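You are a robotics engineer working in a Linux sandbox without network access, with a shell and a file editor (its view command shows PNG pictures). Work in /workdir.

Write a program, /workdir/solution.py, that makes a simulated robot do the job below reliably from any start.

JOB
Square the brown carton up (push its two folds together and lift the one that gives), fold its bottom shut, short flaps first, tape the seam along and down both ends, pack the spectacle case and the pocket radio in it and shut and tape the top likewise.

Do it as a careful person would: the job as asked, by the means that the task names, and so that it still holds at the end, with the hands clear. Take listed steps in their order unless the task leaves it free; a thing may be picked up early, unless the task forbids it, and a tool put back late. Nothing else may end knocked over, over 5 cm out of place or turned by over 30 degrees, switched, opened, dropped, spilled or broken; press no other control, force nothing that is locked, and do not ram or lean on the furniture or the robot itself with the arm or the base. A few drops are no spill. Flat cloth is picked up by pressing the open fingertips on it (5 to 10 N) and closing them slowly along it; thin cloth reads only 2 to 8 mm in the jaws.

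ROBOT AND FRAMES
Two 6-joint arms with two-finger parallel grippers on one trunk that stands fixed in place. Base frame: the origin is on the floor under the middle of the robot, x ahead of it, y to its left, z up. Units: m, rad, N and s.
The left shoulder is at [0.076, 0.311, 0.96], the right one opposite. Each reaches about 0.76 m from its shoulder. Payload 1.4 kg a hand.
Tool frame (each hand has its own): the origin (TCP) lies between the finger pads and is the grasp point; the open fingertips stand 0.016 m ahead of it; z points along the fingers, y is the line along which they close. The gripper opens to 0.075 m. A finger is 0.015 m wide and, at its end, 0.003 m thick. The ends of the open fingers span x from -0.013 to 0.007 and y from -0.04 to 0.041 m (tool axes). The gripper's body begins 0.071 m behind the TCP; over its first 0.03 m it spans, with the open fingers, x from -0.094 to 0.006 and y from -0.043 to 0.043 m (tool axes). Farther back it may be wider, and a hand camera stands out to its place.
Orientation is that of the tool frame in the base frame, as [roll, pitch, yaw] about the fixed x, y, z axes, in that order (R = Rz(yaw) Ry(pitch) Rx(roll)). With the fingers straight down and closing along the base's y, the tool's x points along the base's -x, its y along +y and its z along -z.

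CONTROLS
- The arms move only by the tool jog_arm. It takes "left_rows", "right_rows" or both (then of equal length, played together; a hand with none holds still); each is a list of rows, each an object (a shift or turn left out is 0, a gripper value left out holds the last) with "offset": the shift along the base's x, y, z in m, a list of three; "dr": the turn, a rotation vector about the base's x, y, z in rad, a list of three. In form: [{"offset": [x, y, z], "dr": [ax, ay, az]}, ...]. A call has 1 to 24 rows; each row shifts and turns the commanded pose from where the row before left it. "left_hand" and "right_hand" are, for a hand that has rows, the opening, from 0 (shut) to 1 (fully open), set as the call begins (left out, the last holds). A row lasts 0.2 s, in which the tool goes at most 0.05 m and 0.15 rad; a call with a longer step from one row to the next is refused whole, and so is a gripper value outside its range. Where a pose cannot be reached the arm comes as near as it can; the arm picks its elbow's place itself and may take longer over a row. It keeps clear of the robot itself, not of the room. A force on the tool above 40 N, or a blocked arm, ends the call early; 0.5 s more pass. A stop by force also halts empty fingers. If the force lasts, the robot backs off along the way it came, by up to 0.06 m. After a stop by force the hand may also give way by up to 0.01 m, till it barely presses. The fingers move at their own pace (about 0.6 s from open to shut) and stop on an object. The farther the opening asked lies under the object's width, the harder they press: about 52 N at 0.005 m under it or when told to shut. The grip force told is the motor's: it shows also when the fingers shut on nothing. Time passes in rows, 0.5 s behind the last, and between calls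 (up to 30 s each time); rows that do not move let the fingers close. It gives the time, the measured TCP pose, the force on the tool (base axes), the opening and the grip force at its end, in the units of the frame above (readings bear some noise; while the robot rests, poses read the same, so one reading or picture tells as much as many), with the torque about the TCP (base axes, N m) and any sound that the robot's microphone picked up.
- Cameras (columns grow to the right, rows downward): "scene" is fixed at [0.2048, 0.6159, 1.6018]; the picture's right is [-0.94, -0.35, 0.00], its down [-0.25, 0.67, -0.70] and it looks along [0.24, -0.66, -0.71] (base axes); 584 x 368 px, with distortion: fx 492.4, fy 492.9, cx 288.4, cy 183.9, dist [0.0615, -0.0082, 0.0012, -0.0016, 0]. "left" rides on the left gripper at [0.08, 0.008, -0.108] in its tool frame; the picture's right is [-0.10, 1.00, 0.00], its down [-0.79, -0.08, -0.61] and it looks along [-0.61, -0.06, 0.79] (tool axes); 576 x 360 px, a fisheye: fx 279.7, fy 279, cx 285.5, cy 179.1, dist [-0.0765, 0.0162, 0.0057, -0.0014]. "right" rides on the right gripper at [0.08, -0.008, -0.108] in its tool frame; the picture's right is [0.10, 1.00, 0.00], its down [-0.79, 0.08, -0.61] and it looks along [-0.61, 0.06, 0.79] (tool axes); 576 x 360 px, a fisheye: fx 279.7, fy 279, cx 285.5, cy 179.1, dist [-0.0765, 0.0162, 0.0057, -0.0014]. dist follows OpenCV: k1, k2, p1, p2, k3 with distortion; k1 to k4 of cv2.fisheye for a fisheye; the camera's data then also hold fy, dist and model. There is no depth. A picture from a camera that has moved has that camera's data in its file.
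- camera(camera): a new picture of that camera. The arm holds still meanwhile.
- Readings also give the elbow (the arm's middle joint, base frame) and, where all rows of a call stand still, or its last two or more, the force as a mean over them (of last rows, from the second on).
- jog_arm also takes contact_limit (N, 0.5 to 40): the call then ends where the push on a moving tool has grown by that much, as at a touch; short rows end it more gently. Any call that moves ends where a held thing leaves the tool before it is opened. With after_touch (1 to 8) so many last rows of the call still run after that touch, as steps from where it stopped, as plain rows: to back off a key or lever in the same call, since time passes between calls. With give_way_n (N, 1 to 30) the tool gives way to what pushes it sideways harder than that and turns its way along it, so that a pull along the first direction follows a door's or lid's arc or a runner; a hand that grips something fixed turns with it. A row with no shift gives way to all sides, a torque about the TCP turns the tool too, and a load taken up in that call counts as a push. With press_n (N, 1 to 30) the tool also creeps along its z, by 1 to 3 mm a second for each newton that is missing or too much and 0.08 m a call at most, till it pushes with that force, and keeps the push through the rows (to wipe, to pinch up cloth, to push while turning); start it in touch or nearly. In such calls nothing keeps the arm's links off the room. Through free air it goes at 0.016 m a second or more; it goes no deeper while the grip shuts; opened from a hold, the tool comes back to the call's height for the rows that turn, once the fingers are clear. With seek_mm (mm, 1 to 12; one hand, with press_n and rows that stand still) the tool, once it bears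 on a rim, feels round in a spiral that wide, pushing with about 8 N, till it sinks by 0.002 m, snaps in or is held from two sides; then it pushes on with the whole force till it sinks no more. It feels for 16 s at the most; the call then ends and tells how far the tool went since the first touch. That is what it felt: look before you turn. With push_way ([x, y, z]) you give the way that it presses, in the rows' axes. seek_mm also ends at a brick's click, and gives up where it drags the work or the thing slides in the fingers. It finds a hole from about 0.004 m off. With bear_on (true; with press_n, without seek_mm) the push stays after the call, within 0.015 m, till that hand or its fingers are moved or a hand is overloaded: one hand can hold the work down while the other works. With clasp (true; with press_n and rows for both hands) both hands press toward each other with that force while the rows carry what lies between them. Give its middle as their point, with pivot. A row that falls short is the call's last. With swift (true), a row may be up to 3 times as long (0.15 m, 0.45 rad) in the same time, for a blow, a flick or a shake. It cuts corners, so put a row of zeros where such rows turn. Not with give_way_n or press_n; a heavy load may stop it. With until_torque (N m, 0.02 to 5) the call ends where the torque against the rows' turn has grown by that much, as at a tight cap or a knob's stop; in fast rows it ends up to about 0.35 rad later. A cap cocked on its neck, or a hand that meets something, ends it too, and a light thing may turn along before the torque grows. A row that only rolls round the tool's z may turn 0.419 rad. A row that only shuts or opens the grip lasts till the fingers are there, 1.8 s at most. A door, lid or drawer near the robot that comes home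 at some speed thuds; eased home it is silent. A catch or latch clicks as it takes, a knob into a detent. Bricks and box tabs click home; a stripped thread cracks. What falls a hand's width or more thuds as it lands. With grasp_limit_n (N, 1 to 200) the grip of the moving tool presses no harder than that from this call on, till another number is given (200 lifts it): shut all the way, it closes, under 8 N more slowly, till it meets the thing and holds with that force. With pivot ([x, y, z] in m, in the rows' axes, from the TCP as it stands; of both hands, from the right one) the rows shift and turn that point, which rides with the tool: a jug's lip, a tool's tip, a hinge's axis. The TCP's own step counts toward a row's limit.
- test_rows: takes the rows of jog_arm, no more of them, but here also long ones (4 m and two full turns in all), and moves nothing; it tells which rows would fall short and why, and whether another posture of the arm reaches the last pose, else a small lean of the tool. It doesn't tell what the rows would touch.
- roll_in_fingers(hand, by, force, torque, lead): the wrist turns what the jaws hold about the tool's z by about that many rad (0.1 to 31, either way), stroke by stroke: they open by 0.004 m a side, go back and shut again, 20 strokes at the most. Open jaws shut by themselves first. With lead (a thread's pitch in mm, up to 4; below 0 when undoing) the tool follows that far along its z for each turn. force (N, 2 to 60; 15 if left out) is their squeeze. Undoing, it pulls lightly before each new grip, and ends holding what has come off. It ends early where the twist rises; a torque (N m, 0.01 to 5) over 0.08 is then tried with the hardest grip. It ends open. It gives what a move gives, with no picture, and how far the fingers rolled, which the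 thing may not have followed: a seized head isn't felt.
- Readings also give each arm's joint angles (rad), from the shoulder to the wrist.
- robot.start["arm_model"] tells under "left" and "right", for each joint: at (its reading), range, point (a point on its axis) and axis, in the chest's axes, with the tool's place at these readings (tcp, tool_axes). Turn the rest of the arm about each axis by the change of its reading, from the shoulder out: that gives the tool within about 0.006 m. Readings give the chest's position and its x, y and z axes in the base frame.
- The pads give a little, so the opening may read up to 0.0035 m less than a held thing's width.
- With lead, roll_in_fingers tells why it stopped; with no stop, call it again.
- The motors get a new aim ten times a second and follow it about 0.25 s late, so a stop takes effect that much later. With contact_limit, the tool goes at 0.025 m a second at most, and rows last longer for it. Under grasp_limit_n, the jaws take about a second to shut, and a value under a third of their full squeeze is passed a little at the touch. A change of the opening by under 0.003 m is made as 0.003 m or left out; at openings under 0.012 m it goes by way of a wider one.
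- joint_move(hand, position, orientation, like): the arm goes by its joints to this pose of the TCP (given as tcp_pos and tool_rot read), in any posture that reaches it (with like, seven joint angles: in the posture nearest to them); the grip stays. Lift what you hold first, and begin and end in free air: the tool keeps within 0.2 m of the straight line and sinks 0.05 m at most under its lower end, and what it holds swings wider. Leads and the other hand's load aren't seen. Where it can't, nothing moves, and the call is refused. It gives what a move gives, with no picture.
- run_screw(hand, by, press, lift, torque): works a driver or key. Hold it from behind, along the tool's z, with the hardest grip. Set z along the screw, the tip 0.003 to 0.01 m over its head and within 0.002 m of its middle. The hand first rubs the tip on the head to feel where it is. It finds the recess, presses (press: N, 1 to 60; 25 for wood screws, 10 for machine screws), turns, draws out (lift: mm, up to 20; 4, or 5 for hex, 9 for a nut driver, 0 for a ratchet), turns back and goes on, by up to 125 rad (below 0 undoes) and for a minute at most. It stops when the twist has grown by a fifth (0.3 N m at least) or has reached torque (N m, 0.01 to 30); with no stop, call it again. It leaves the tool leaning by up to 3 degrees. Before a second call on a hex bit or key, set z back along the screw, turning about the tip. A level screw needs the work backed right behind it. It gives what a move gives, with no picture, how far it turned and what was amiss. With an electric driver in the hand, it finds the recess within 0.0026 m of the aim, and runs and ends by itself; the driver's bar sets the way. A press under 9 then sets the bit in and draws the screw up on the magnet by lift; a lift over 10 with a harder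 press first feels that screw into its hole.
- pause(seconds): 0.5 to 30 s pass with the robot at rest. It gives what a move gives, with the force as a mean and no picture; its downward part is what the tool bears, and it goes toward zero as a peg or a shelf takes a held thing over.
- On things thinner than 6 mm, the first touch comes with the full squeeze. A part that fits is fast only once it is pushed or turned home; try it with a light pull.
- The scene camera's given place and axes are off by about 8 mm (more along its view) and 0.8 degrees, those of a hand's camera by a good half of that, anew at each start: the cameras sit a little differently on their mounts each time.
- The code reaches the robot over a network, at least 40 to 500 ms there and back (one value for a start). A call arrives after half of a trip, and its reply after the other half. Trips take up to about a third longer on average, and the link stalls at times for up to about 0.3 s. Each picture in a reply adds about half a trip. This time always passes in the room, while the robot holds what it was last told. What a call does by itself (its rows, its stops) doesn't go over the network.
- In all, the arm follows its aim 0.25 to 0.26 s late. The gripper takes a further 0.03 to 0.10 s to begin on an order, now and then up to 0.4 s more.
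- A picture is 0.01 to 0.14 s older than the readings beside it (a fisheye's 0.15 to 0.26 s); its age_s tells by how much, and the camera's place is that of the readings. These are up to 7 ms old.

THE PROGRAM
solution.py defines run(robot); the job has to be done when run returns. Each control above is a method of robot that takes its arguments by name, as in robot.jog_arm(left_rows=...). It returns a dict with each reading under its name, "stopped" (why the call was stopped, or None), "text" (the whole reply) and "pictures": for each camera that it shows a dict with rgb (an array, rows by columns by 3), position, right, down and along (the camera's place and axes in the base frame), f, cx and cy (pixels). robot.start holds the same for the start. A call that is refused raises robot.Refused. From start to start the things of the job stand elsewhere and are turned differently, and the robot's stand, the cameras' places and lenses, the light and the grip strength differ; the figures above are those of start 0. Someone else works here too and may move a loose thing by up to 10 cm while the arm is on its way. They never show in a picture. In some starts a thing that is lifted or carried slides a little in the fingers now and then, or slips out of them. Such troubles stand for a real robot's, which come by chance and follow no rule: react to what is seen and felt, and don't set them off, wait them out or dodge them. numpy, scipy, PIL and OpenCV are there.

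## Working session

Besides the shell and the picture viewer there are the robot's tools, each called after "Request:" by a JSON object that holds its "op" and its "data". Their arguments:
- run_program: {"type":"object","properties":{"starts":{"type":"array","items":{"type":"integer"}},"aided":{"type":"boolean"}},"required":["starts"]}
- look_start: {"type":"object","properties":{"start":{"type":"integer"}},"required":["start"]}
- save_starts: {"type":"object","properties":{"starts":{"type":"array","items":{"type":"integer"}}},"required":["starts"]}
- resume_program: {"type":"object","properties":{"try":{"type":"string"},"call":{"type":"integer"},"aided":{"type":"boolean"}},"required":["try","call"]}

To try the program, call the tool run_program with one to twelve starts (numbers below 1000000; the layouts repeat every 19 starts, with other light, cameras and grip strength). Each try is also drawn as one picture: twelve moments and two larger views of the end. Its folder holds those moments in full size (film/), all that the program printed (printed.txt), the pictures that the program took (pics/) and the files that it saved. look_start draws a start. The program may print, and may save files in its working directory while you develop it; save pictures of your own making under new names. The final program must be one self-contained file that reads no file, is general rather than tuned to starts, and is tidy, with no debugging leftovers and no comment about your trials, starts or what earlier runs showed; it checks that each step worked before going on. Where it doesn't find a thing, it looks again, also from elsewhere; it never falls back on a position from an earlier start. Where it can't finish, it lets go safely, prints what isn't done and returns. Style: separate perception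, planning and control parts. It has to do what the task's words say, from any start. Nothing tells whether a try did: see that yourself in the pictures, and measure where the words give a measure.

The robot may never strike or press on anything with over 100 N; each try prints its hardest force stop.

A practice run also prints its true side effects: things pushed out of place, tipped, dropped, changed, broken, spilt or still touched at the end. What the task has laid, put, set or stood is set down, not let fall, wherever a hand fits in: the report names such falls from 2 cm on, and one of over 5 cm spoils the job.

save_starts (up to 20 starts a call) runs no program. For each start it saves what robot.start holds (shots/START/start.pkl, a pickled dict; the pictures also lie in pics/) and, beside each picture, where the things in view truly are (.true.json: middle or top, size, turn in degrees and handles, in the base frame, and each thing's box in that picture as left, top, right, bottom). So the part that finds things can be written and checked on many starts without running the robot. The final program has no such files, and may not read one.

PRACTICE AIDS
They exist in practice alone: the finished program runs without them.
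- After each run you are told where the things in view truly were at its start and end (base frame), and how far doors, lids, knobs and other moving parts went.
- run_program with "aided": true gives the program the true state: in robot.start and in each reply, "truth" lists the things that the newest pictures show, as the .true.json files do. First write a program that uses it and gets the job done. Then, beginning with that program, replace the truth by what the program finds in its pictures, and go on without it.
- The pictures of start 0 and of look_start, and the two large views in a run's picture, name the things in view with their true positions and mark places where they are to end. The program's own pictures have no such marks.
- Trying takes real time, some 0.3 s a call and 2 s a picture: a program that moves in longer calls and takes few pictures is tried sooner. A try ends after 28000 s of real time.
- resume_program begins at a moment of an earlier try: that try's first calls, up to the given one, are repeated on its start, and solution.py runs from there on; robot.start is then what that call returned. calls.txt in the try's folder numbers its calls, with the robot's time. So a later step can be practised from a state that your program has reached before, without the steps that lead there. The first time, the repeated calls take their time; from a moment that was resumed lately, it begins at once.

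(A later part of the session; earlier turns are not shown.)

```bash
cd /workdir; cat dev/src/5_planning*
```

```text
# ======================================================================================================================
# Planning
# ======================================================================================================================
@dataclass(frozen=True, eq=False)
class Aim:
    """The tool's point `at` (in its own frame) is to be at `point`, pushing with `force`."""
    point: np.ndarray
    axes: np.ndarray
    force: np.ndarray = field(default_factory=ZERO.copy)
    at: np.ndarray = field(default_factory=TIP.copy)

    def pose(self):
        return self.point - self.axes @ self.at, self.axes

    def moved(self, shift, force=ZERO):
        return Aim(self.point + shift, self.axes, force, self.at)

    def bearable(self, hand, most):
        """The aim with no more force than a command that leads by `most` gives; a longer lead counts as a block."""
        arm = ARMS[hand]
        q = arm.solve(*self.pose())[0]
        lead = norm(arm.pose(q + arm.lead(q, self.at, self.force))[0] - arm.pose(q)[0])
        return self.moved(ZERO, self.force * most / max(lead, most))


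def poses_of(aims):
    return tuple(map(np.array, zip(*(aim.pose() for aim in aims))))


def room(spheres, boxes, other=None):
    """The free distance round each sphere: to the table, the trunk, the boxes and the other arm's spheres."""
    centres = spheres[..., :3]
    free = np.minimum(centres[..., 2] - TABLE, box_distance(centres, boxes + [TRUNK]))
    if other is not None:
        free = np.minimum(free, sphere_distance(centres, other) - np.minimum(1.5 * spheres[..., 3], 0.025))
    return free - spheres[..., 3]


def route(arm, start, goal, shape, boxes, other):
    """Joint angles to pass through on the way to the goal, or None. Near its ends the way may be as tight as they."""
    levers = np.array([0.45, 0.45, 0.35, 0.2, 0.2, 0.08])
    steps = np.linspace(0, 1, 17)[:, None]
    rng = np.random.default_rng(0)

    def far(a, b):
        return norm((a - b) * levers)

    def free(q):
        return room(arm.spheres(q, shape), boxes, other).min(-1)

    at_start, at_goal = free(start) - 0.002, free(goal) - 0.002

    def clear(q):
        need = np.minimum(0.03, np.minimum(at_start + 0.15 * far(q, start), at_goal + 0.15 * far(q, goal)))
        return (free(q) >= need) & (arm.solve(*arm.pose(q))[1] > 0)

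    def joined(a, b):
        return clear(a[..., None, :] + (b - a)[..., None, :] * steps[1:-1]).all(-1)

    if joined(start, goal):
        return [goal]
    firsts = seconds = np.empty((0, 6))
    for spread in (0.2, 0.35, 0.5, 0.6, 0.8, 0.8):
        vias = start + (goal - start) * rng.random((200, 1)) + spread * rng.normal(size=(200, 6))
        vias = np.clip(vias, arm.LOW + 0.1, arm.HIGH - 0.1)
        vias = vias[clear(vias)]
        out, home = joined(start, vias), joined(goal, vias)
        if (out & home).any():
            vias = vias[out & home]
            return [vias[np.argmin(far(vias, start) + far(vias, goal))], goal]
        firsts, seconds = np.vstack([firsts, vias[out]]), np.vstack([seconds, vias[home]])
        if len(firsts) and len(seconds):
            length = far(firsts, start)[:, None] + far(firsts[:, None], seconds) + far(seconds, goal)
            i, j = np.unravel_index(np.argsort(length, axis=None)[:120], length.shape)
            good = np.flatnonzero(joined(firsts[i], seconds[j]))
            if len(good):
                return [firsts[i[good[0]]], seconds[j[good[0]]], goal]
    return None


def way_out(hand, tcp, axes, shape, boxes, other):
    """The shift that gets a hand clear of what it touches: back along its fingers and up, unless that is barred."""
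    arm, liked = ARMS[hand], unit(0.7 * UP - axes[:, 2])

    def score(ways):
        q, margin = arm.solve(tcp + unit(ways)[:, None] * np.array([[0.015], [0.035], [0.06]]), axes)
        free = np.minimum(room(arm.spheres(q, shape), boxes, other).min(-1), 0.025)
        return free.mean(-1) / 0.01 + np.minimum(10 * margin.min(-1), 1) + unit(ways) @ liked

    return 0.06 * unit(maximise(score, liked, [0.6] * 3, 48, 4)[1])


def viewpoint(hand, target, wanted, boxes, other):
    """An aim from which the hand's camera has the target in the free part of its picture, near the wanted place."""
    arm, place, shape = ARMS[hand], camera_mount(hand)[0], hand_spheres(OPEN)

    def poses(p):
        eye = wanted + p[:, :3]
        sight = unit(target - eye)
        axes = frame(sight, unit(arm.base - target) * [1, 1, 0] - 0.5 * UP) @ about(2, p[:, 3]) @ about(1, 0.3 + p[:, 4])
        return eye - axes @ place, axes

    def score(p):
        q, margin = arm.solve(*poses(p))
        free = room(arm.spheres(q, shape), boxes, other).min(-1)
        return np.minimum(margin / 0.1, 2) + np.minimum(free / 0.045, 1) - 2 * norm(p[:, :3]) - 0.05 * np.abs(p[:, 3]) - 6 * p[:, 4] ** 2

    tcp, axes = poses(maximise(score, np.zeros(5), [0.05, 0.05, 0.05, 0.5, 0.06])[1][None])
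    return Aim(tcp[0], axes[0], at=ZERO)


def ease(hand, tcp, axes, scenes, shape, other=None):
    """How easily a hand takes a row of poses, each among its own boxes: 1 is ample, below 0 it cannot."""
    q, margin = ARMS[hand].solve(tcp, axes)
    spheres = ARMS[hand].spheres(q, shape)
    free = np.stack([room(spheres[..., k, :, :], boxes, other) for k, boxes in enumerate(scenes)], -2)
    from_tips = np.r_[norm((shape[:, :3] - TIP) * [1, 0, 1]), np.ones(len(Arm.LINK_RADII))]
    return np.minimum(np.minimum(margin / 0.35, (free / np.minimum(0.25 * from_tips, 0.02)).min(-1)), 1.2)


def overall(eases):
    return eases.min(-1) + 0.1 * eases.mean(-1)


ATTITUDES = np.array([tool(yaw, tilt, roll) for yaw in range(0, 360, 20) for tilt in (10, 28, 46, 64, 80)
                      for roll in range(0, 360, 30)])


def attitude(hand, points, shares, scenes, other=None, tilt=90, spin=ZERO):
    """The easiest axes for a shut hand whose tip goes through the points, as a function of the share of the way.

    On the way the hand turns by about the rotation vector `spin`. Also gives how easy it is.
    """
    points, shape = np.array(points), hand_spheres(0)

    def rate(axes):
        eases = ease(hand, points - axes @ TIP, axes, scenes, shape, other)
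        return overall(eases - 3 * np.maximum(cos(tilt) + axes[..., 2, 2], 0))

    def varied(seed, p, shares):
        turn = (p[..., None, 3:] + spin / 2) * (2 * np.clip(shares, 0, 1)[:, None] - 1)
        return turned(turn) @ turned(p[..., None, :3]) @ seed

    tried = varied(ATTITUDES[:, None], np.zeros(6), shares)
    reached = np.argsort(-ARMS[hand].solve(points - tried @ TIP, tried)[1].min(-1))[:300]
    seeds, scores, best = ATTITUDES[reached], rate(tried[reached]), []
    for _ in range(3):
        seed = seeds[np.argmax(scores)]
        scores[(seeds * seed).sum((1, 2)) > 2.2] = -np.inf
        best.append((*maximise(lambda p: rate(varied(seed, p, shares)) - (0.15 + 0.7 * norm(spin)) * norm(p[:, 3:]),
                               np.zeros(6), [0.2] * 3 + [0.12] * 3), seed))
    score, p, seed = max(best, key=lambda found: found[0])
    note('attitude', hand, score, np.degrees(2 * p[3:] + spin))
    return (lambda share: varied(seed, p, [share])[0]), score


def footing(carton, world):
    """How well a carton is placed: 1 if it is well on the table and clear of the other things, below 0 if it is not."""
    hull = carton.hull()[0]
    inside = carton.x - world.front - (0.06 if carton.lying or carton.shut else np.abs(hull.axes[0]) @ hull.half - 0.025)
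    return min(inside, *(plan_distance(hull, box) for box in world.surroundings() + world.reserved)) / 0.018


def best_place(thing, rate, start, spread, content=0.0):
    """The thing at the place that rates best, sought round an x, y and yaw; it stays if that gains less than `content`."""
    score, best = maximise(lambda rows: np.array([rate(thing.at(row, row[2])) for row in rows]), start, spread, 40, 6)
    note('place', rate.__qualname__.split('.')[0], score, best, rate(thing))
    return thing if rate(thing) > score - content else thing.at(best, best[2])


class Squaring:
    """The aims that raise the walls of a lying carton. The left fingertips stand on the table, a little way off its left
    fold; the right ones push it up to them and drive its other fold.
    """
    TIP_CORNERS = lattice((-0.013, 0.007), (-0.003, 0.003), 0.016)
    PRISING_ATTITUDES = ((30, 28, 15), (50, 25, 10), (65, 22, 0))

    def __init__(self, carton, prising_attitude=PRISING_ATTITUDES[0]):
        self.carton, self.along, self.prising_attitude = carton, carton.along, np.array(prising_attitude)
        self.left_fold = carton.place + TABLE * UP - (HALF_LENGTH + HALF_WIDTH * cos(carton.corner) + 0.013) * self.along
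        for self.left_swing in (10, -8, -18):
            if ARMS['left'].solve(*self.backing(0).pose())[1] > 0.4:
                break
        for self.right_swing in (0, 10, 20, 30):
            if ARMS['right'].solve(*self.ramping(12, 0.042).pose())[1] > 0.25:
                break

    def right_fold(self, corner):
        return self.left_fold + 2 * (HALF_LENGTH + HALF_WIDTH * cos(corner)) * self.along + 2 * HALF_WIDTH * sin(corner) * UP

    def raised(self, corner):
        """The carton with its left fold where it is and its walls at another angle."""
        place = self.left_fold + (HALF_LENGTH + HALF_WIDTH * cos(corner)) * self.along
        return replace(self.carton.at(place, self.carton.yaw), corner=corner)

    def nudge(self, point, side, swing, tilt, lean, force):
        """The tips' lowest corner is at the point's height and their leading corner over it."""
        axes = tool(self.carton.yaw + 90 - side * swing, tilt) @ about(0, np.radians(side * lean))
        corners = self.TIP_CORNERS @ axes.T
        leading = corners[np.argmax(corners @ (side * self.along + 0.3 * UP))]
        return Aim(point - [leading[0], leading[1], corners[:, 2].min()] + axes @ TIP, axes, force)

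    def backing(self, corner, off=0.0, up=0.0, force=ZERO):
        point = self.left_fold - off * self.along + up * UP
        return self.nudge(point, 1, self.left_swing, 5, np.interp(corner, [20, 90], [33, 42]), force)

    def prising(self, corner, off=0.0, up=0.002, force=ZERO):
        """The tips' corner on the right fold, low enough for a push toward the left fold to lift it."""
        share = np.clip((corner - 15) / 30, 0, 1)
        point = self.right_fold(corner) + off * self.along + (up - 0.005 * min(1, corner / 10)) * UP
        return self.nudge(point, -1, *((1 - share) * self.prising_attitude + share * np.array([0, 32, 42])), force)

    def ramping(self, corner, off=0.0, up=0.0, force=ZERO):
        """The sloping back of the shut fingers under the raised right fold."""
        lean, back = np.interp(corner, [12, 95, 125], [28, 0, -5]), heading(self.carton.yaw - self.right_swing)
        axes = frame(-UP * cos(lean) - back * sin(lean) + (0.3 + self.right_swing / 150) * self.carton.across, back)
        point = self.right_fold(corner) + (off + 0.002) * self.along + (2 * CARD + up) * UP
        return Aim(point, axes, force, np.array([-0.031, 0, -0.001]))

    def ease(self, boxes):
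        stations = {'left': [self.backing(0, 0.008), self.backing(90)],
                    'right': [self.prising(0, 0.034), self.prising(14, 0.035), self.ramping(12, 0.04), self.ramping(50),
                              self.ramping(90), self.ramping(135)]}
        worst = np.inf
        for hand, aims in stations.items():
            q, margin = ARMS[hand].solve(*poses_of(aims))
            spheres = ARMS[hand].spheres(q, hand_spheres(0))
            free = box_distance(spheres[..., :3], boxes + [TRUNK]) - spheres[..., 3]
            worst = min(worst, margin.min() / 0.25, free.min() / 0.015)
        return min(worst, 1) + (self.left_swing - self.right_swing) / 300


def squaring_place(world):
    """The nearest place at which the flat carton can be squared with ease."""
    carton, boxes = world.carton, world.surroundings()
    standing = folding_place(Carton(0, 0, 0, lying=False), world)

    def rate(there):
        squaring, way = Squaring(there), norm(there.place - carton.place) + 0.003 * abs(there.yaw - carton.yaw)
        upending = Upending(squaring.raised(90), standing).ease(np.array([Upending.PINCH]), boxes, 3)[0]
        return min(squaring.ease(boxes), footing(there, world), upending + 0.2) - 0.8 * way

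    return best_place(carton, rate, [min(carton.x, 0.48), carton.y, -90], [0.025, 0.03, 8], 0.3)


def pinching(centre, axes, wall, angle, slant, side, reach):
    """The TCP and the tool's axes for fingers astride a long flap of a carton with that middle and those axes.

    The fingers slant to the right in the flap's plane; they are `side` along the flap and `reach` from its hinge.
    """
    out = OUTWARD[wall][1]
    flap = about(0, np.radians(out * angle))
    point = np.stack(np.broadcast_arrays(side, out * CARD / 2, reach), -1)
    own = [0, out * HALF_WIDTH, HALF_HEIGHT] + np.einsum('...ij,...j->...i', flap, point)
    return centre + own @ axes.T, axes @ flap @ about(1, np.radians(180 - slant))


class Upending:
    """How the left hand stands a lying carton up: by its upper flap, about its far lower edge, just above the table.

    A pinch is given by the fingers' slant in the flap's plane, their place along the flap and the flap's first bend.
    """
    GAP, REACH, PINCH = 0.044, 0.053, (56, -0.01, 17)

    def __init__(self, carton, target, pinch=None):
        self.carton, self.target, self.pinch = carton, target, pinch

    def pose(self, share):
        """The carton's middle and axes."""
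        carton, target = self.carton, self.target
        start, end = carton.place + carton.depth * carton.across, target.place - SIDE * target.across
        moved = np.interp(share, [0.1, 0.75], [0, 1])
        edge = start + moved * (end - start) + (TABLE + np.interp(share, [0, 0.1, 0.8, 1], [0, 0.018, 0.018, 0])) * UP
        axes = yawed(carton.toward(target, moved).yaw) @ about(0, np.radians(np.interp(share, [0.03, 0.9], [90, 0])))
        return edge + axes @ [0, SIDE, carton.depth], axes

    def tool_pose(self, share, back, pinch):
        """The TCP and the tool's axes for rows of pinches; the bend also makes up for the carton's sag on the way."""
        slant, side, bend = np.moveaxis(np.clip(pinch, (0, -0.05, 0), (75, 0.05, 18)), -1, 0)
        bend = bend * np.interp(share, [0, 0.3], [1, 0]) + np.interp(share, [0, 0.3, 0.85, 1], [0, 6, 8, 0])
        return pinching(*self.pose(share), FAR, -bend, slant, side - back / 2, self.REACH + back)

    def aim(self, share, back=0.0, force=ZERO):
        return Aim(*self.tool_pose(share, back, self.pinch), force, ZERO)

    def astride(self, back):
        """The open fingers on either side of the unbent flap."""
        return Aim(self.tool_pose(0, back, self.pinch * [1, 1, 0.3])[0], self.aim(0).axes, at=ZERO)

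    def ease(self, pinches, boxes, count=None):
        """How easy each of the pinches is, over the whole way or its first stations."""
< truncated lines 292-402 >
... Gun.ROLLER_RADIUS, Gun.ROLLER_RADIUS, -0.045
    START = [(0.175, -0.01, 80), (0.155, LOW, 80), (WALL, LOW, 80), (WALL, 0.0, 80), (0.07, OVER, 79)]
    MIDDLE = [(0.03, OVER, 52), (-0.02, OVER, 40)]
    FINISH = [(-0.07, OVER, 35), (-0.11, OVER, 30), (-WALL, -0.01, 28), (-WALL, LOW, 28), (-WALL, LOW, 56)]
    HOLDS = np.array([(along, 0.058, swing, tilt, roll) for along in (-0.085, -0.04) for swing in (-50, -43, -36)
                      for tilt in (50, 56, 62) for roll in (42, 57, 72)])

    def __init__(self, carton, grasp=TAPING):
        self.carton, self.along, self.grasp, self.aside = carton, carton.along, grasp, 0.05 * carton.across + 0.02 * UP
        self.tilt = np.interp(norm((carton.top - ARMS['left'].base) * [1, 1, 0]) + 0.3 * (carton.top[2] - 0.905),
                              [0.58, 0.7], [38, 60])

    def rolling(self, along, up, dip, push=0.0, lift=0.0):
        gun = frame(-self.carton.across, self.along * cos(dip) - UP * sin(dip))
        return Aim(self.carton.top + along * self.along + up * UP, gun @ self.grasp.axes,
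                   push * self.along + lift * UP, self.grasp.in_tool(Gun.ROLLER))

    def pressing(self, up=0.0, force=ZERO):
        """The left hand's open fingers on both long flaps."""
        return Aim(self.carton.top - 0.025 * self.along + up * UP, tool(self.carton.yaw, self.tilt), force)

    def swept(self, stations):
        """Spheres round the right arm and the gun at the stations."""
        q = ARMS['right'].solve(*poses_of([self.rolling(*station) for station in stations]))[0]
        return ARMS['right'].spheres(q, self.grasp.shape()).reshape(-1, 4)

    def ease(self, boxes):
        aims = [self.rolling(*station) for station in self.START + self.MIDDLE + self.FINISH]
        taping = ease('right', *poses_of(aims), [boxes] * len(aims), self.grasp.shape())
        pressing = ease('left', *poses_of([self.pressing(), self.pressing(0.07)]), [boxes] * 2, hand_spheres(0.05),
                        self.swept(self.START[:-1]))
        return min(taping.min(), pressing.min(), self.steadying_ease(boxes)(self.HOLDS).max() + 0.3)

    def steadying_ease(self, boxes):
        """A function that rates rows of holds on the top: the tip's place along and across, its swing, tilt and roll."""
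        carton, shape = self.carton, hand_spheres(0)
        stations = ((ZERO, self.swept(self.FINISH)), (self.aside, self.swept(self.START[-1:] + self.MIDDLE)))

        def rate(holds):
            points, axes = self.holds(holds)
            eases = [ease('left', (points + shift - axes @ TIP)[:, None], axes[:, None], [boxes + carton.hull()], shape, other)
                     for shift, other in stations]
            return np.minimum(np.min(eases, 0)[:, 0], 1) - np.abs(holds[:, :2]) @ [1, 2]

        return rate

    def holds(self, holds):
        offsets = np.clip(holds[:, :2], [-0.09, 0], [0.07, 0.062])
        points = self.carton.top + offsets @ np.array([self.along, self.carton.across]) + 0.002 * UP
        return points, tool(self.carton.yaw + holds[:, 2], holds[:, 3], holds[:, 4])

    def steadying(self, boxes):
        """Where the left fingertips can hold the carton down, near its middle and clear of the tape gun's finish."""
        rate = self.steadying_ease(boxes)
        score, best = maximise(rate, self.HOLDS[np.argmax(rate(self.HOLDS))], [0.02, 0.01, 8, 6, 15], 64, 8)
        points, axes = self.holds(best[None])
        note('steadying', score, best)
        return Aim(points[0], axes[0])


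class Stroke(namedtuple('Stroke', 'wall side angle hold', defaults=[0])):
    """A fingertip's push on a flap: how far aside from its middle, and to which angle.

    With `hold`, the flap comes to lie on something at about that angle, and the tip then bears on it that much harder.
    """

    def angle_at(self, carton, bend):
        return min(carton.flaps[self.wall] + bend, self.angle)

    def touch(self, carton, bend, off=0.0):
        """The fingertip's place when the flap is bent by so much, and the flap's normal."""
        angle = self.angle_at(carton, bend)
        reach = np.interp(angle, [0, 50, 140], [0.064, 0.058, 0.042]) if self.wall < NEAR else 0.054
        point, normal = carton.on_flap(self.wall, angle, reach, self.side)
        return point + off * normal, normal

    def holds(self, carton, bend):
        return self.hold > 0 and carton.flaps[self.wall] + bend > self.angle + 1

    def force(self, carton, bend):
        """The push on the flap; on an upright one it also bears down, which keeps the carton from sliding."""
        angle, normal = self.angle_at(carton, bend), self.touch(carton, bend)[1]
        push = np.interp(angle, [0, 100, 143, 154], [3, 3.5, 5, 7]) if self.wall < NEAR else 5.5
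        push *= np.interp(angle - carton.flaps[self.wall], [0, 25], [0.3, 1])
        return -push * (normal + 0.25 * max(cos(angle), 0) * UP) - self.hold * self.holds(carton, bend) * UP


def full_bend(carton, strokes):
    return max(stroke.angle - carton.flaps[stroke.wall] for stroke in strokes.values())


def folding_attitude(hand, carton, strokes, boxes, other=None):
    """A hand's attitude for its stroke. Unless the other hand's spheres are given, it keeps to its half of the carton.

    A hand that is to hold a short flap leaves room for the far flap to be folded.
    """
    stroke, shares, offs = strokes[hand], (0, 0, 0.25, 0.5, 0.75, 1), (0.025, 0.004, 0.004, 0.004, 0.004, 0.004)
    if other is None:
        axes = yawed(carton.yaw - 45 * (stroke.wall >= NEAR))
        boxes = boxes + [Box(carton.centre - SIDES[hand] * 0.096 * axes[:, 0], axes, np.array([0.1, 0.2, 0.4]))]
    bends = np.multiply(shares, full_bend(carton, {hand: stroke}))
    scenes = [boxes + carton.folded({s.wall: s.angle_at(carton, bend) for s in strokes.values()}).parts() for bend in bends]
    if stroke.hold and stroke.wall < NEAR:
        scenes[-1] += [carton.folded({FAR: angle}).parts()[3 * FAR + 1] for angle in (20, 35, 50, Creasing.DEEPEST)]
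    return attitude(hand, [stroke.touch(carton, bend, off)[0] for bend, off in zip(bends, offs)], shares, scenes, other)


def easiest_strokes(carton, choices, boxes, others):
    """The first choice of strokes that is easy enough, else the easiest; and the hands' attitudes for it."""
    best = (-np.inf,)
    for strokes in choices:
        found = {hand: folding_attitude(hand, carton, strokes, boxes, others.get(hand)) for hand in strokes}
        score = min(score for _, score in found.values())
        note('strokes', list(strokes.values()), [score for _, score in found.values()])
        if score > best[0]:
            best = score, strokes, {hand: axes for hand, (axes, _) in found.items()}
        if score > 0.7:
            break
    return best[1:]


def folding_place(carton, world):
    """Where, and how turned, both hands reach the standing carton's short flaps with ease."""
    def rate(there):
        away = np.hypot(3 * (there.x - 0.42), 2 * (there.y + 0.13)) + 0.015 * abs(there.yaw + 80)
        return min(footing(there, world), 1) - away

    return best_place(carton, rate, [0.44, -0.16, -80], [0.03, 0.05, 4])


def taping_place(carton, world):
    """Where, and how turned, the standing carton is best taped."""
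    boxes = world.surroundings(Gun.name)

    def rate(there):
        shut = there.folded(dict.fromkeys(range(4), 90))
        placing = min(footing(shut, world), (there.x - world.front - 0.07) / 0.02)
        away = 1.5 * np.hypot(there.x - 0.44, there.y + 0.14) + 0.005 * abs(there.yaw + 47)
        return min(Seam(shut).ease(boxes), placing, 1) - away

    return best_place(carton, rate, [0.46, -0.17, -49], [0.025, 0.04, 5])


def tipping_place(carton, world):
    """Where the standing carton is best tipped away from the robot."""
    def rate(there):
        lying = Carton(*(there.place + 0.04 * there.across)[:2], there.yaw, shut=True)
        edge = there.x - carton.depth * there.across[0] - END * abs(there.along[0]) - world.front
        placing = min(footing(there, world), footing(lying, world), edge / 0.02 + 2.5, 1)
        return placing - 2 * np.hypot(there.x - 0.43, there.y + 0.12) - 0.015 * abs(there.yaw + 78)

    return best_place(carton, rate, [0.45, -0.15, -78], [0.03, 0.04, 6])


def clear_place(carton, world):
    """The nearest place at which the carton leaves the reserved places free."""
    def rate(there):
        return min(footing(there, world), 1) - 3 * there.apart(carton) - 0.005 * abs(there.yaw + 70)

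    return best_place(carton, rate, [carton.x, carton.y - 0.03, -60], [0.02, 0.05, 10], 0.3)


def carrying_for(guns, world):
    """The first grasp that takes the tape gun with ease at each of these places, else the easiest."""
    boxes = world.surroundings(Gun.name)
    return max(CARRYINGS, key=lambda grasp: round(min(grasp.skewed('right', gun, boxes)[1] for gun in guns), 2))


def parking_place(gun, carrying, work, world):
    """Where the tape gun can be laid down from the carrying grasp and taken in the taping grasp, clear of the work."""
    boxes, body = world.surroundings(Gun.name), Gun.own_spheres()[:, :3]

    def rate(there):
        aims = [grasp.on(there, up) for grasp in (carrying, TAPING) for up in (0, 0.09)]
        way = np.array([body @ on.axes.T + on.centre for on in (gun.toward(there, share) for share in (0.3, 0.6, 1))])
        clear = min((norm((way[-1] - work.place)[:, :2]).min() - 0.17) / 0.05, box_distance(way, boxes).min() / 0.04,
                    (there.x - world.front - 0.02) / 0.04)
        eases = ease('right', *poses_of(aims), [boxes] * len(aims), hand_spheres(0.055))
        return min(eases.min(), clear, 1) - norm(there.place - gun.place) - 0.002 * abs(there.yaw - gun.yaw)

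    return best_place(gun, rate, [gun.x - 0.03, -0.58, 55], [0.03, 0.05, 15])


def resting_place(home, carrying, world):
    """The place nearest to its own at which the tape gun can be laid down from a grasp."""
    boxes = world.surroundings(Gun.name)

    def rate(there):
        aims = [carrying.on(there, up) for up in (0, 0.08)]
        away = np.hypot(norm(there.place - home.place + 0.075 * (there.along - home.along)), 0.0015 * (there.yaw - home.yaw))
        return min(ease('right', *poses_of(aims), [boxes] * 2, hand_spheres(0.055)).min(), 0.45) - 6 * away

    return best_place(home, rate, [home.x, home.y, home.yaw], [0.015, 0.015, 8])


class Packing:
    """How the left hand stands an item in the carton: toward its right end, clear of the left flap's sweep.

    The item is gripped near that end, so that the hand's camera fits in too, and leans so that the fingers do.
    """
    BERTHS = {Case: (0.028, 0.023, 10, 0.038), Radio: (0.042, -0.032, -10, 0.025)}

    def __init__(self, kind, turn=0, tilt=41):
        self.kind, self.turn = kind, turn
        self.along, self.across, self.lean, ahead = self.BERTHS[kind]
        self.grasp = Grasp(kind, ahead * heading(turn) + (kind.half[2] - 0.013) * UP, tool(turn, tilt))

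    def way(self, carton):
        """The item over the flaps, within them, and in its place."""
        stations = ((self.kind.half[0] - 0.093, 0.6, 0.187), (self.along, 0.8, 0.135), (self.along, 1, 2 * CARD + 0.002))
        return [self.kind(*(carton.place + along * carton.along + share * self.across * carton.across)[:2],
                          carton.yaw + self.turn, TABLE + up, share * self.lean * cos(self.turn))
                for along, share, up in stations]

    def ease(self, stations, boxes):
        aims = [self.grasp.on(item) for item in stations]
        return ease('left', *poses_of(aims), [boxes] * len(aims), hand_spheres(self.kind.width + 0.01)).min()


PACKINGS = {kind: [Packing(kind, turn, tilt) for tilt in (39, 44, 49) for turn in (0, 180)] for kind in Packing.BERTHS}


def packing_for(item, carton, boxes):
    """The way round, and the hand's tilt, at which an item is most easily taken and stood in the carton."""
    def rate(packing):
        taking = packing.grasp.skewed('left', item, boxes + carton.hull())[1]
        return round(min(taking, packing.ease(packing.way(carton), boxes)), 2)

    note('packing for', [rate(packing) for packing in PACKINGS[type(item)]])
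    return max(PACKINGS[type(item)], key=rate)


def nominal_packing(world):
    return Carton(max(0.43, world.front + 0.1), -0.13, -55, lying=False, shut=True)


def packing_place(carton, world, content=0.0):
    """Where the open carton is within easy reach of the left hand, and out of its way as it takes the items."""
    boxes, liked = world.surroundings(), nominal_packing(world)
    packings = [(item, packing_for(item, liked, world.surroundings(item.name))) for item in world.items]
    q = ARMS['left'].solve(*poses_of([aim for item, packing in packings for aim in packing.grasp.stations(item)]))[0]
    taking = ARMS['left'].spheres(q, hand_spheres(OPEN))

    def rate(there):
        reach = min(packing.ease(packing.way(there), boxes) for _, packing in packings)
        clear = (box_distance(taking[..., :3], there.hull()) - taking[..., 3]).min() / 0.04
        away = 1.5 * norm(there.place - liked.place) + 0.005 * abs(there.yaw - liked.yaw)
        return min(reach, clear, footing(there, world), 1) - away

    return best_place(carton, rate, [liked.x, liked.y - 0.02, liked.yaw], [0.03, 0.05, 10], content)


def pinch_for(trays, world):
    """The pinch on its rim that slides the tray most easily between these places, and how easy that is."""
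    here, boxes, eases = world.things[Tray.name], world.obstacles(Tray.name, Case.name, Radio.name), []
    for tray in trays:
        items = [box for item in world.items for box in here.carries(item, tray).hull()]
        eases.append(taking_ease('left', RIM_PINCHES, tray, boxes + items))
    eases = np.min(eases, 0)
    return RIM_PINCHES[np.argmax(np.minimum(eases, 0.7).round(2))], eases.max()


def tray_place(world):
    """Where the tray leaves room for the work and has its items within easy reach."""
    tray, work, leaflet = world.things[Tray.name], nominal_packing(world).hull(), world.things[Leaflet.name].hull()

    def clearance(there):
        return min(plan_distance(there.hull()[0], box) for box in world.carton.hull() + leaflet)

    def rate(there):
        reach = min(taking_ease('left', [packing.grasp for packing in PACKINGS[type(item)]], tray.carries(item, there),
                                work + leaflet).max() for item in world.items)
        inside = min(there.x - world.front - 0.1, world.left - there.y - 0.11, max(tray.x, world.front + 0.2) - there.x)
        way = min(clearance(tray.toward(there, share)) for share in (0.2, 0.5, 1)) - min(clearance(tray), 0.02)
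        moving = min(pinch_for([tray, there], world)[1] + 0.4, inside / 0.02 + 1, way / 0.005 + 1.2)
        return min(reach + 0.3, plan_distance(there.hull()[0], work[0]) / 0.07, moving, 1) - 1.5 * there.apart(tray)

    return best_place(tray, rate, [tray.x - 0.02, tray.y + 0.06, tray.yaw], [0.03, 0.05, 10], 0.45)
```

```bash
cd /workdir; sed -n 290,404p dev/src/5_planning.py
```

```text
    def ease(self, pinches, boxes, count=None):
        """How easy each of the pinches is, over the whole way or its first stations."""
        stations = ((0, 0.07), (0, 0), (0.3, 0), (0.6, 0), (0.85, 0), (1, 0), (1, 0.06))[:count]
        parts = [part for number, part in enumerate(self.carton.own_parts()) if number not in (3 * FAR, 3 * FAR + 1)]
        scenes = [boxes + placed(parts, *self.pose(share)) for share, _ in stations]
        tcp, axes = (np.stack(part, 1) for part in zip(*(self.tool_pose(*at, pinches) for at in stations)))
        return overall(np.minimum(ease('left', tcp, axes, scenes, hand_spheres(self.GAP)), 1))

    def choose_pinch(self, boxes):
        score, self.pinch = maximise(lambda pinches: self.ease(pinches, boxes) - np.abs(pinches) @ [0, 4, 0.01],
                                     self.PINCH, (10, 0.015, 5), 40, 5)
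        note('upending', score, self.pinch * [1, 1000, 1])
        return self


class Creasing:
    """How the left hand bends a long flap in by its left corner. That takes no push, so the carton stays where it is."""
    GAP, DEEPEST, RESTING = 0.036, 62, 32

    def __init__(self, carton, wall, slant=None):
        self.carton, self.wall, self.slant = carton, wall, slant

    def tool_pose(self, angle, back, slant):
        return pinching(self.carton.centre, self.carton.axes, self.wall, angle, slant, -0.092 - back * sin(slant),
                        0.055 + back * cos(slant))

    def aim(self, angle, back=0.0, force=ZERO):
        return Aim(*self.tool_pose(angle, back, self.slant), force, ZERO)

    def choose_slant(self, boxes, other):
        stations, slants = ((0, 0.06), (0, 0), (30, 0), (self.DEEPEST, 0), (self.RESTING, 0.06)), np.arange(40, 91, 2.0)
        boxes = boxes + [part for number, part in enumerate(self.carton.parts()) if number != 3 * self.wall + 1]
        tcp, axes = (np.stack(part, 1) for part in zip(*(self.tool_pose(*at, slants) for at in stations)))
        scores = overall(ease('left', tcp, axes, [boxes] * len(stations), hand_spheres(CARD), other))
        note('creasing', scores.max(), slants[np.argmax(scores)])
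        self.slant = slants[np.argmax(scores)]
        return self


@dataclass(frozen=True, eq=False)
class Grasp:
    """How the tool sits on a kind of thing: the TCP and the tool's axes in the thing's own frame."""
    kind: type
    point: np.ndarray
    axes: np.ndarray

    BACK = 0.1

    @property
    def opening(self):
        return min(self.kind.width + 0.035, OPEN)

    def in_tool(self, points):
        return (points - self.point) @ self.axes

    def shape(self):
        """Spheres round the hand and the thing, in the tool frame."""
        spheres = self.kind.own_spheres()
        spheres[:, :3] = self.in_tool(spheres[:, :3])
        return np.vstack([hand_spheres(self.kind.width), spheres])

    def held(self, tcp, axes):
        """The thing in a hand with that pose."""
        return Held(self.kind, tcp + axes @ self.in_tool(ZERO), axes @ self.axes.T)

    def on(self, thing, up=0.0, force=ZERO):
        """The aim that holds the thing where it is, or above that."""
        return Aim(thing.centre + up * UP, thing.axes @ self.axes, force, self.in_tool(ZERO))

    def before(self, thing, back=BACK):
        """The aim from which the open fingers go straight to the thing, and from which their camera sees it."""
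        aim = self.on(thing)
        return aim.moved(-back * unit(aim.axes[:, 2] - 0.15 * UP))

    def stations(self, thing):
        """The aims before, at and after the taking of a thing."""
        return [self.before(thing), self.on(thing), self.on(thing, 0.06)]

    def skewed(self, hand, thing, boxes):
        """The grasp, turned as little as will let the hand reach a thing; the closing fingers then turn the thing.

        Also gives how easy that is.
        """
        def axes(skews):
            return turned(np.radians(skews) @ np.eye(3)[[0, 2]]) @ self.axes

        def rate(skews):
            tcp = poses_of(self.stations(thing))[0]
            eases = ease(hand, tcp, np.stack([thing.axes @ axes(skews)] * 3, 1), [boxes] * 3, hand_spheres(self.opening))
            return np.minimum(eases.min(-1), 0.55) - norm(skews) / 50

        score, skew = maximise(rate, (0, 0), (10, 10), 40, 5)
        return replace(self, axes=axes(skew)), score


CARRYINGS = [Grasp(Gun, np.array([ahead, 0, 0]), tool(0, tilt)) for ahead, tilt in ((0, 20), (0.012, 31), (0.02, 41))]
TAPING = Grasp(Gun, np.array([0.028, 0, 0.002]), tool(0, 14, 180))
RIM_PINCHES = [Grasp(Tray, np.array([along, across, 0.014]), tool(turn, tilt)) for along in (-0.108, 0.108)
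               for across in (-0.04, 0.04) for turn in (-90, 90) for tilt in (10, 18, 26, 34)]


def taking_ease(hand, grasps, thing, boxes):
    """How easily a hand takes a thing in each of the grasps."""
    tcp, axes = map(np.array, zip(*(poses_of(grasp.stations(thing)) for grasp in grasps)))
    return ease(hand, tcp, axes, [boxes] * 3, hand_spheres(grasps[0].opening)).min(-1)


class Seam:
    """The way of the tape over a standing carton, from its right end to its left.

    A station is the roller's place along the carton and above its top, and the dip of the gun's nose.
    """
    WALL, OVER, LOW = END + Gun.ROLLER_RADIUS, Gun.ROLLER_RADIUS, -0.045
    START = [(0.175, -0.01, 80), (0.155, LOW, 80), (WALL, LOW, 80), (WALL, 0.0, 80), (0.07, OVER, 79)]
    MIDDLE = [(0.03, OVER, 52), (-0.02, OVER, 40)]
```

```bash
cd /workdir; sed -n 1,290p dev/src/7_skills.py
```

```text
# ======================================================================================================================
# Skills
# ======================================================================================================================
class Worker:
    """The single things that the robot can do at this table. Each looks before it touches and checks what came of it."""

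    def __init__(self, robot):
        self.world, self.arms = World(), Arms(robot, Calibration())
        self.eyes = Eyes(self.arms, self.world)
        self.holding, self.taken, self.packing, self.tape_laid = {}, {}, None, False

    # ---------------------------------------------------------------------------------------------- going and looking
    def go(self, aims, gap=None, boxes=None):
        """Takes the hands to their aims, first the one whose aim is freer of the other arm."""
        def freedom(hand):
            spheres = ARMS[hand].spheres(ARMS[hand].solve(*aims[hand].pose())[0], self.arms.shape(hand))
            return room(spheres, [], self.arms.spheres(OTHER[hand]))[spheres[:, 2] > TABLE + 0.06].min()

        for hand in sorted(aims, key=freedom, reverse=True):
            self.arms.travel(hand, aims[hand], boxes or self.world.obstacles(), gap)

    def survey(self):
        unseen = [span((0.2, -0.9, 0.7), (1.2, 0.6, 0.81)), span((0.57, -0.9, 0.7), (1.2, 0.6, 1.01))]
        views = []
        for eyes, targets in ((((0.27, 0.15, 1.15), (0.27, -0.42, 1.15)), (0.03, -0.4)),
                              (((0.33, 0.0, 1.1), (0.35, -0.6, 1.1)), (0.12, -0.55)),
                              (((0.35, 0.33, 1.1), (0.3, -0.22, 1.12)), (0.22, -0.22))):
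            for hand, eye, y in zip(HANDS, eyes, targets):
                aim = viewpoint(hand, np.array([0.5, y, TABLE]), np.array(eye), unseen, self.arms.spheres(OTHER[hand]))
                self.go({hand: aim}, OPEN, unseen)
            views += self.eyes.shoot() if views else self.eyes.first_views()
            if self.eyes.survey(views):
                return
        raise Trouble('not all things of the job were found')

    def lookout(self, hand, thing, offset, boxes=()):
        """An aim from which the hand's camera sees a thing; the offset is ahead, outward and up from it."""
        eye = thing.centre + np.multiply(offset, [1, -SIDES[hand], 1])
        return viewpoint(hand, thing.centre, eye, [*self.world.obstacles(), *thing.hull(), *boxes],
                         self.arms.spheres(OTHER[hand]))

    def stand_by(self, hand, carton):
        """Takes an idle hand to where it sees the carton and leaves room round it and above it."""
        kept_free = Box(carton.place + TABLE * UP, yawed(carton.yaw), np.array([0.2, 0.18, 0.42]))
        self.go({hand: self.lookout(hand, carton, (-0.1, 0.4, 0.24), [kept_free])})

    def free_hands(self):
        return [hand for hand in HANDS if hand not in self.holding and not self.arms.load[hand]]

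    def inspect(self, name):
        """Finds a thing anew, with the free hands' cameras taken to one good viewpoint after another.

        The carton is looked at from both sides, a smaller thing only by the hand on its side.
        """
        thing = self.world.things[name]
        nearer = 'left' if thing.y > -0.2 else 'right'
        hands = [hand for hand in self.free_hands() if name == Carton.name or hand == nearer]
        for offset in ((-0.17, 0.2, 0.24), (-0.05, 0.24, 0.2), (-0.2, 0.13, 0.32)):
            for hand in hands:
                self.go({hand: self.lookout(hand, thing, offset)})
            if self.eyes.locate(name, self.eyes.shoot()):
                return
        raise Trouble(f'the {name} is not to be seen as it should be')

    def check(self, name):
        """Finds a thing anew, from where the cameras are if that will do. Gives it."""
        if not self.eyes.locate(name, self.eyes.shoot()):
            self.inspect(name)
        return self.world.things[name]

    def approach(self, name, plan, gap):
        """Takes the hands to the first aims of a plan for a thing, anew if the thing proves to be elsewhere.

        The plan gives those aims and the rest of itself; this gives that rest.
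        """
        confirmed = None
        for _ in range(5):
            thing = self.world.things[name]
            aims, rest = plan(thing)
            self.go(aims, gap)
            if self.holding or self.eyes.locate(name, self.eyes.shoot()) or thing is confirmed:
                if thing.apart(self.world.things[name]) < 0.02:
                    return rest
            else:
                self.inspect(name)
                confirmed = self.world.things[name]
                for hand in set(self.free_hands()) - set(aims):
                    self.stand_by(hand, self.world.carton)
        raise Trouble(f'the {name} does not stay where it is')

    def recover(self):
        """Frees the hands after something has gone wrong. A thing that is still in the fingers stays there."""
        arms, world = self.arms, self.world
        self.holding.clear()
        arms.wait(1)
        for hand in HANDS:
            grasp = arms.load[hand]
            if grasp and abs(arms.gap(hand) - grasp.kind.width) > 0.006:
                held, arms.load[hand] = arms.held(hand), None
                world.put(grasp.kind(*held.centre[:2], bearing(held.axes[:, 0])))
            arms.aim[hand], arms.bias[hand] = Aim(*arms.pose(hand), at=ZERO), np.zeros(6)
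        arms.send({hand: [arms.aim[hand]] for hand in HANDS}, 0.01)
        boxes = [box for thing in world.things.values() for box in thing.parts()]
        for hand in HANDS:
            if not arms.load[hand] and arms.gap(hand) > 0.001:
                arms.grip(hand, min(arms.gap(hand) + 0.015, OPEN), grasp_limit_n=200)
            if room(arms.spheres(hand), world.obstacles()).min() < 0.025:
                shift = way_out(hand, *arms.pose(hand), arms.shape(hand), boxes, arms.spheres(OTHER[hand]))
                arms.send({hand: [arms.aim[hand].moved(shift)]}, 0.012)

    # ---------------------------------------------------------------------------------------------------- squaring up
    def drag(self, target):
        """Slides the flat carton to a place under two fingertips."""
        def spot(hand, carton):
            return carton.place + {'left': -0.145, 'right': 0.12}[hand] * carton.along + (TABLE + 3 * CARD) * UP

        def plan(carton):
            boxes = self.world.surroundings()
            axes = {hand: attitude(hand, [spot(hand, carton) + 0.05 * UP, spot(hand, carton), spot(hand, target)],
                                   [0, 0, 1], [boxes] * 3, tilt=30)[0] for hand in HANDS}
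            return {hand: Aim(spot(hand, carton) + 0.05 * UP, axes[hand](0)) for hand in HANDS}, axes

        def aims_at(share, up=0.0, force=6.0):
            there = carton.toward(target, share)
            return {hand: Aim(spot(hand, there) + up * UP, axes[hand](share), -force * UP).bearable(hand, 0.055)
                    for hand in HANDS}

        axes = self.approach(Carton.name, plan, 0.0)
        carton = self.world.carton
        self.arms.reach(aims_at(0, 0.015, 0), within=0.005)
        self.arms.sweep(aims_at, [0, 0], 0.012)
        shares = [*np.linspace(0, 1, 2 + int(carton.apart(target) / 0.02)), 1]
        for first, last in zip(shares, shares[1:]):
            self.arms.track(aims_at, np.linspace(first, last, 4)[1:], feel=UP)
        self.arms.sweep(lambda up: aims_at(1, up, 0), [0, 0.05])
        self.world.put(carton.toward(target, 1))

    def prise(self, push, attitude):
        """Pushes the flat carton's folds together till the right one lifts, and lets it sink back as far as it will."""
        def plan(carton):
            squaring = Squaring(carton, attitude)
            return {'left': squaring.backing(0, 0, 0.04), 'right': squaring.prising(0, 0.032, 0.04)}, None

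        def beside(off, force=0.0):
            return {'left': squaring.backing(0, force=0.5 * force * along - 6 * UP),
                    'right': squaring.prising(0, off, 0, -force * along - 3 * UP)}

        def pushing(corner):
            force = np.interp(corner, [12, 25, 45], [push, 11, 6])
            way = unit(squaring.left_fold + 0.08 * along - squaring.right_fold(corner))
            return {'left': squaring.backing(corner, force=0.9 * force * along - 6 * UP),
                    'right': squaring.prising(corner, force=force * way)}

        def easing(corner):
            return {'left': squaring.backing(30, force=2 * along - 3 * UP),
                    'right': squaring.prising(corner, 0.004 + 0.02 * (45 - corner) / 30)}

        self.approach(Carton.name, plan, 0.0)
        squaring, along = Squaring(self.world.carton, attitude), self.world.carton.along
        self.world.put(squaring.raised(11), squaring.raised(2), squaring.raised(30))
        self.arms.reach({hand: aim.moved(0.012 * UP) for hand, aim in beside(0.032).items()})
        self.arms.sweep(beside, [0.032], 0.006)
        self.arms.sweep(lambda force: beside(0, force), [6], 0.008)
        self.arms.sweep(pushing, [2], 0.01)
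        self.arms.sweep(pushing, np.linspace(2, 14, 8))
        self.arms.sweep(pushing, np.linspace(16, 45, 14))
        self.arms.sweep(easing, np.linspace(42, 14, 8))
        self.arms.send({'left': [squaring.backing(20, 0.004, 0.006), squaring.backing(20, 0.015, 0.04)],
                        'right': [squaring.prising(14, 0.035), squaring.prising(14, 0.035, 0.04)]})

    def erect(self, seconds):
        """Raises the walls past square and holds them there, so that they spring back to square."""
        def plan(carton):
            squaring = Squaring(carton)
            return {'left': squaring.backing(carton.corner, 0, 0.04),
                    'right': squaring.ramping(carton.corner, 0.042, 0.01)}, None

        def raising(corner):
            push = np.interp(corner, [12, 45, 90, 110, 125], [8, 4, 3, 1, 0])
            down = np.interp(corner, [12, 30, 70, 90, 125], [0, 1, 3, 4, 5])
            return {'left': squaring.backing(corner, force=0.8 * push * along - np.interp(corner, [45, 90], [6, 3]) * UP),
                    'right': squaring.ramping(corner, force=-push * along - down * UP)}

        self.approach(Carton.name, plan, 0.0)
        corner, along, squaring = self.world.carton.corner, self.world.carton.along, Squaring(self.world.carton)
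        self.world.put(*map(squaring.raised, (106, 80, 55, 30, 11)))
        self.arms.reach({'left': squaring.backing(corner, 0, 0.012), 'right': squaring.ramping(corner, 0.032)})
        self.arms.send({'left': [squaring.backing(corner, force=-6 * UP)], 'right': [squaring.ramping(corner, 0.005)]}, 0.006)
        self.arms.sweep(raising, [corner], 0.01)
        self.arms.sweep(raising, np.linspace(corner, 106, 2 + int((106 - corner) / 4)))
        self.arms.send({'left': [squaring.backing(90, 0.008, 0.005), squaring.backing(90, 0.025, 0.035)]})
        self.go({'left': self.lookout('left', squaring.raised(135), (-0.15, 0.26, 0.24))},
                boxes=self.world.surroundings() + self.world.carton.parts())
        self.arms.send({'right': [raising(corner)['right'] for corner in np.linspace(108, 140, 11)]})
        self.arms.wait(seconds)
        self.arms.send({'right': [squaring.ramping(corner, force=-UP) for corner in np.linspace(135, 110, 6)]
                        + [squaring.ramping(110 - back, 0.0007 * back, 0.0007 * back) for back in range(4, 41, 5)]})
        self.world.put(*map(squaring.raised, (88, 60, 30, 11)))

    def feel_pinch(self, what):
        if not 0.001 < self.arms.gap('left') < 2 * CARD:
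            raise Trouble(f'the {what} is not between the fingers')

    def upend(self, target):
        """Stands the lying carton up at a place, with its near mouth on top."""
        def plan(carton):
            upending = Upending(carton, target).choose_pinch(self.world.surroundings())
            return {'left': upending.astride(0.07)}, upending.pinch

        self.stand_by('right', min(self.world.carton, target, key=lambda carton: carton.y))
        arms, pinch = self.arms, self.approach(Carton.name, plan, Upending.GAP)
        upending = Upending(self.world.carton, target, pinch)
        arms.reach({'left': upending.astride(0.05)}, within=0.004)
        arms.send({'left': [upending.astride(0), upending.aim(0).moved(0.008 * UP, 0.4 * UP)]}, 0.012)
        arms.grip('left', 0.0, 7, grasp_limit_n=30)
        note('upend', 0, arms.gap('left'))
        self.feel_pinch('flap')
        self.world.put(target, upending.carton, replace(target, lying=True))
        for first in np.arange(0.04, 1, 0.12):
            errors = arms.track(lambda share: {'left': upending.aim(share, force=0.7 * (share < 0.95) * UP)},
                                np.linspace(first, first + 0.12, 5)[1:])
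            note('upend', first + 0.12, arms.gap('left'), errors)
        arms.grip('left', 0.03, grasp_limit_n=200)
        arms.send({'left': [upending.aim(1, back) for back in (0.01, 0.06)]})

    # ------------------------------------------------------------------------------ moving the carton between two tips
    def clasp(self, way, outcome, stops, force, spin=ZERO):
        """Takes the carton between two fingertips on its end walls and moves them along a way.

        For a carton and a share of the move, `way` gives the point between the tips, their yaw and the carton's boxes.
        For a carton, `outcome` gives what it should be after the move.
        """
        def spot(hand, carton, share, half):
            middle, yaw, _ = way(carton, share)
            return middle + SIDES[hand] * half * heading(yaw)

        def plan(carton):
            shares, offs = (0, 0, 0.25, 0.5, 0.75, 1, 1), (0.035, 0.005, 0.005, 0.005, 0.005, 0.005, 0.035)
            scenes = [way(carton, share)[2] + self.world.surroundings() for share in shares]
            points = {hand: [spot(hand, carton, share, END + off) for share, off in zip(shares, offs)] for hand in HANDS}
            axes = {hand: attitude(hand, points[hand], shares, scenes, spin=spin)[0] for hand in HANDS}
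            return {hand: Aim(points[hand][0], axes[hand](0)) for hand in HANDS}, axes

        def aims_at(share, off=0.0):
            along = heading(way(carton, share)[1])
            return {hand: Aim(spot(hand, carton, share, half + off), axes[hand](share), -side * force * along * (off == 0),
                              tip_toward(axes[hand](share), -side * along)).bearable(hand, 0.095)
                    for hand, side in SIDES.items()}

        axes = self.approach(Carton.name, plan, 0.0)
        carton, half, reached = self.world.carton, END, 0
        self.world.put(outcome(carton), carton)
        self.arms.reach(aims_at(0, 0.02), within=0.01)
        self.arms.reach(aims_at(0, 0.007), within=0.004)
        for share in [0, 0, *stops]:
            errors = self.arms.sweep(aims_at, np.linspace(reached, share, 4)[1:])
            along, reached = heading(way(carton, share)[1]), share
            wider = (errors['right'] - errors['left']) @ along / 2
            half += wider
            note('clasp', share, half, errors['left'], errors['right'])
            if abs(half - END) > 0.012:
                raise Trouble('the carton is not between the fingertips')
            for hand, side in SIDES.items():
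                self.arms.learn(hand, side * wider * along)
        self.arms.sweep(lambda off: aims_at(1, off), [1e-4, 0.015, 0.035])

    def shift(self, target):
        """Slides the standing carton to another place."""
        def way(carton, share):
            there = carton.toward(target, share)
            return there.centre - (0.0 if carton.shut else 0.015) * UP, there.yaw, there.hull()

        stops = np.linspace(0, 1, 2 + int(self.world.carton.apart(target) / 0.025))
        self.clasp(way, lambda carton: carton.toward(target, 1), [*stops[1:], 1], 7.0 if self.world.carton.shut else 5.0)

    def tip_over(self):
        """Turns the standing carton away from the robot till it lies on a long wall.

        The hands turn with it, and keep its lower edge just off the table even if it trails them.
        """
        def way(carton, share):
            tilt = 90 * share
            axes = carton.axes @ about(0, -np.radians(tilt))
            rise = max(SIDE * sin(t) + carton.depth * cos(t) for t in (tilt, tilt * share ** 0.6)) + 0.008 * sin(2 * tilt)
            middle = carton.place + 0.04 * share * carton.across + (TABLE + rise) * UP
            return middle - 0.025 * axes[:, 1], carton.yaw, [Box(middle, axes, np.array([END, SIDE, carton.depth]))]

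        def outcome(carton):
            return Carton(*(carton.place + 0.04 * carton.across)[:2], carton.yaw, shut=True)
```

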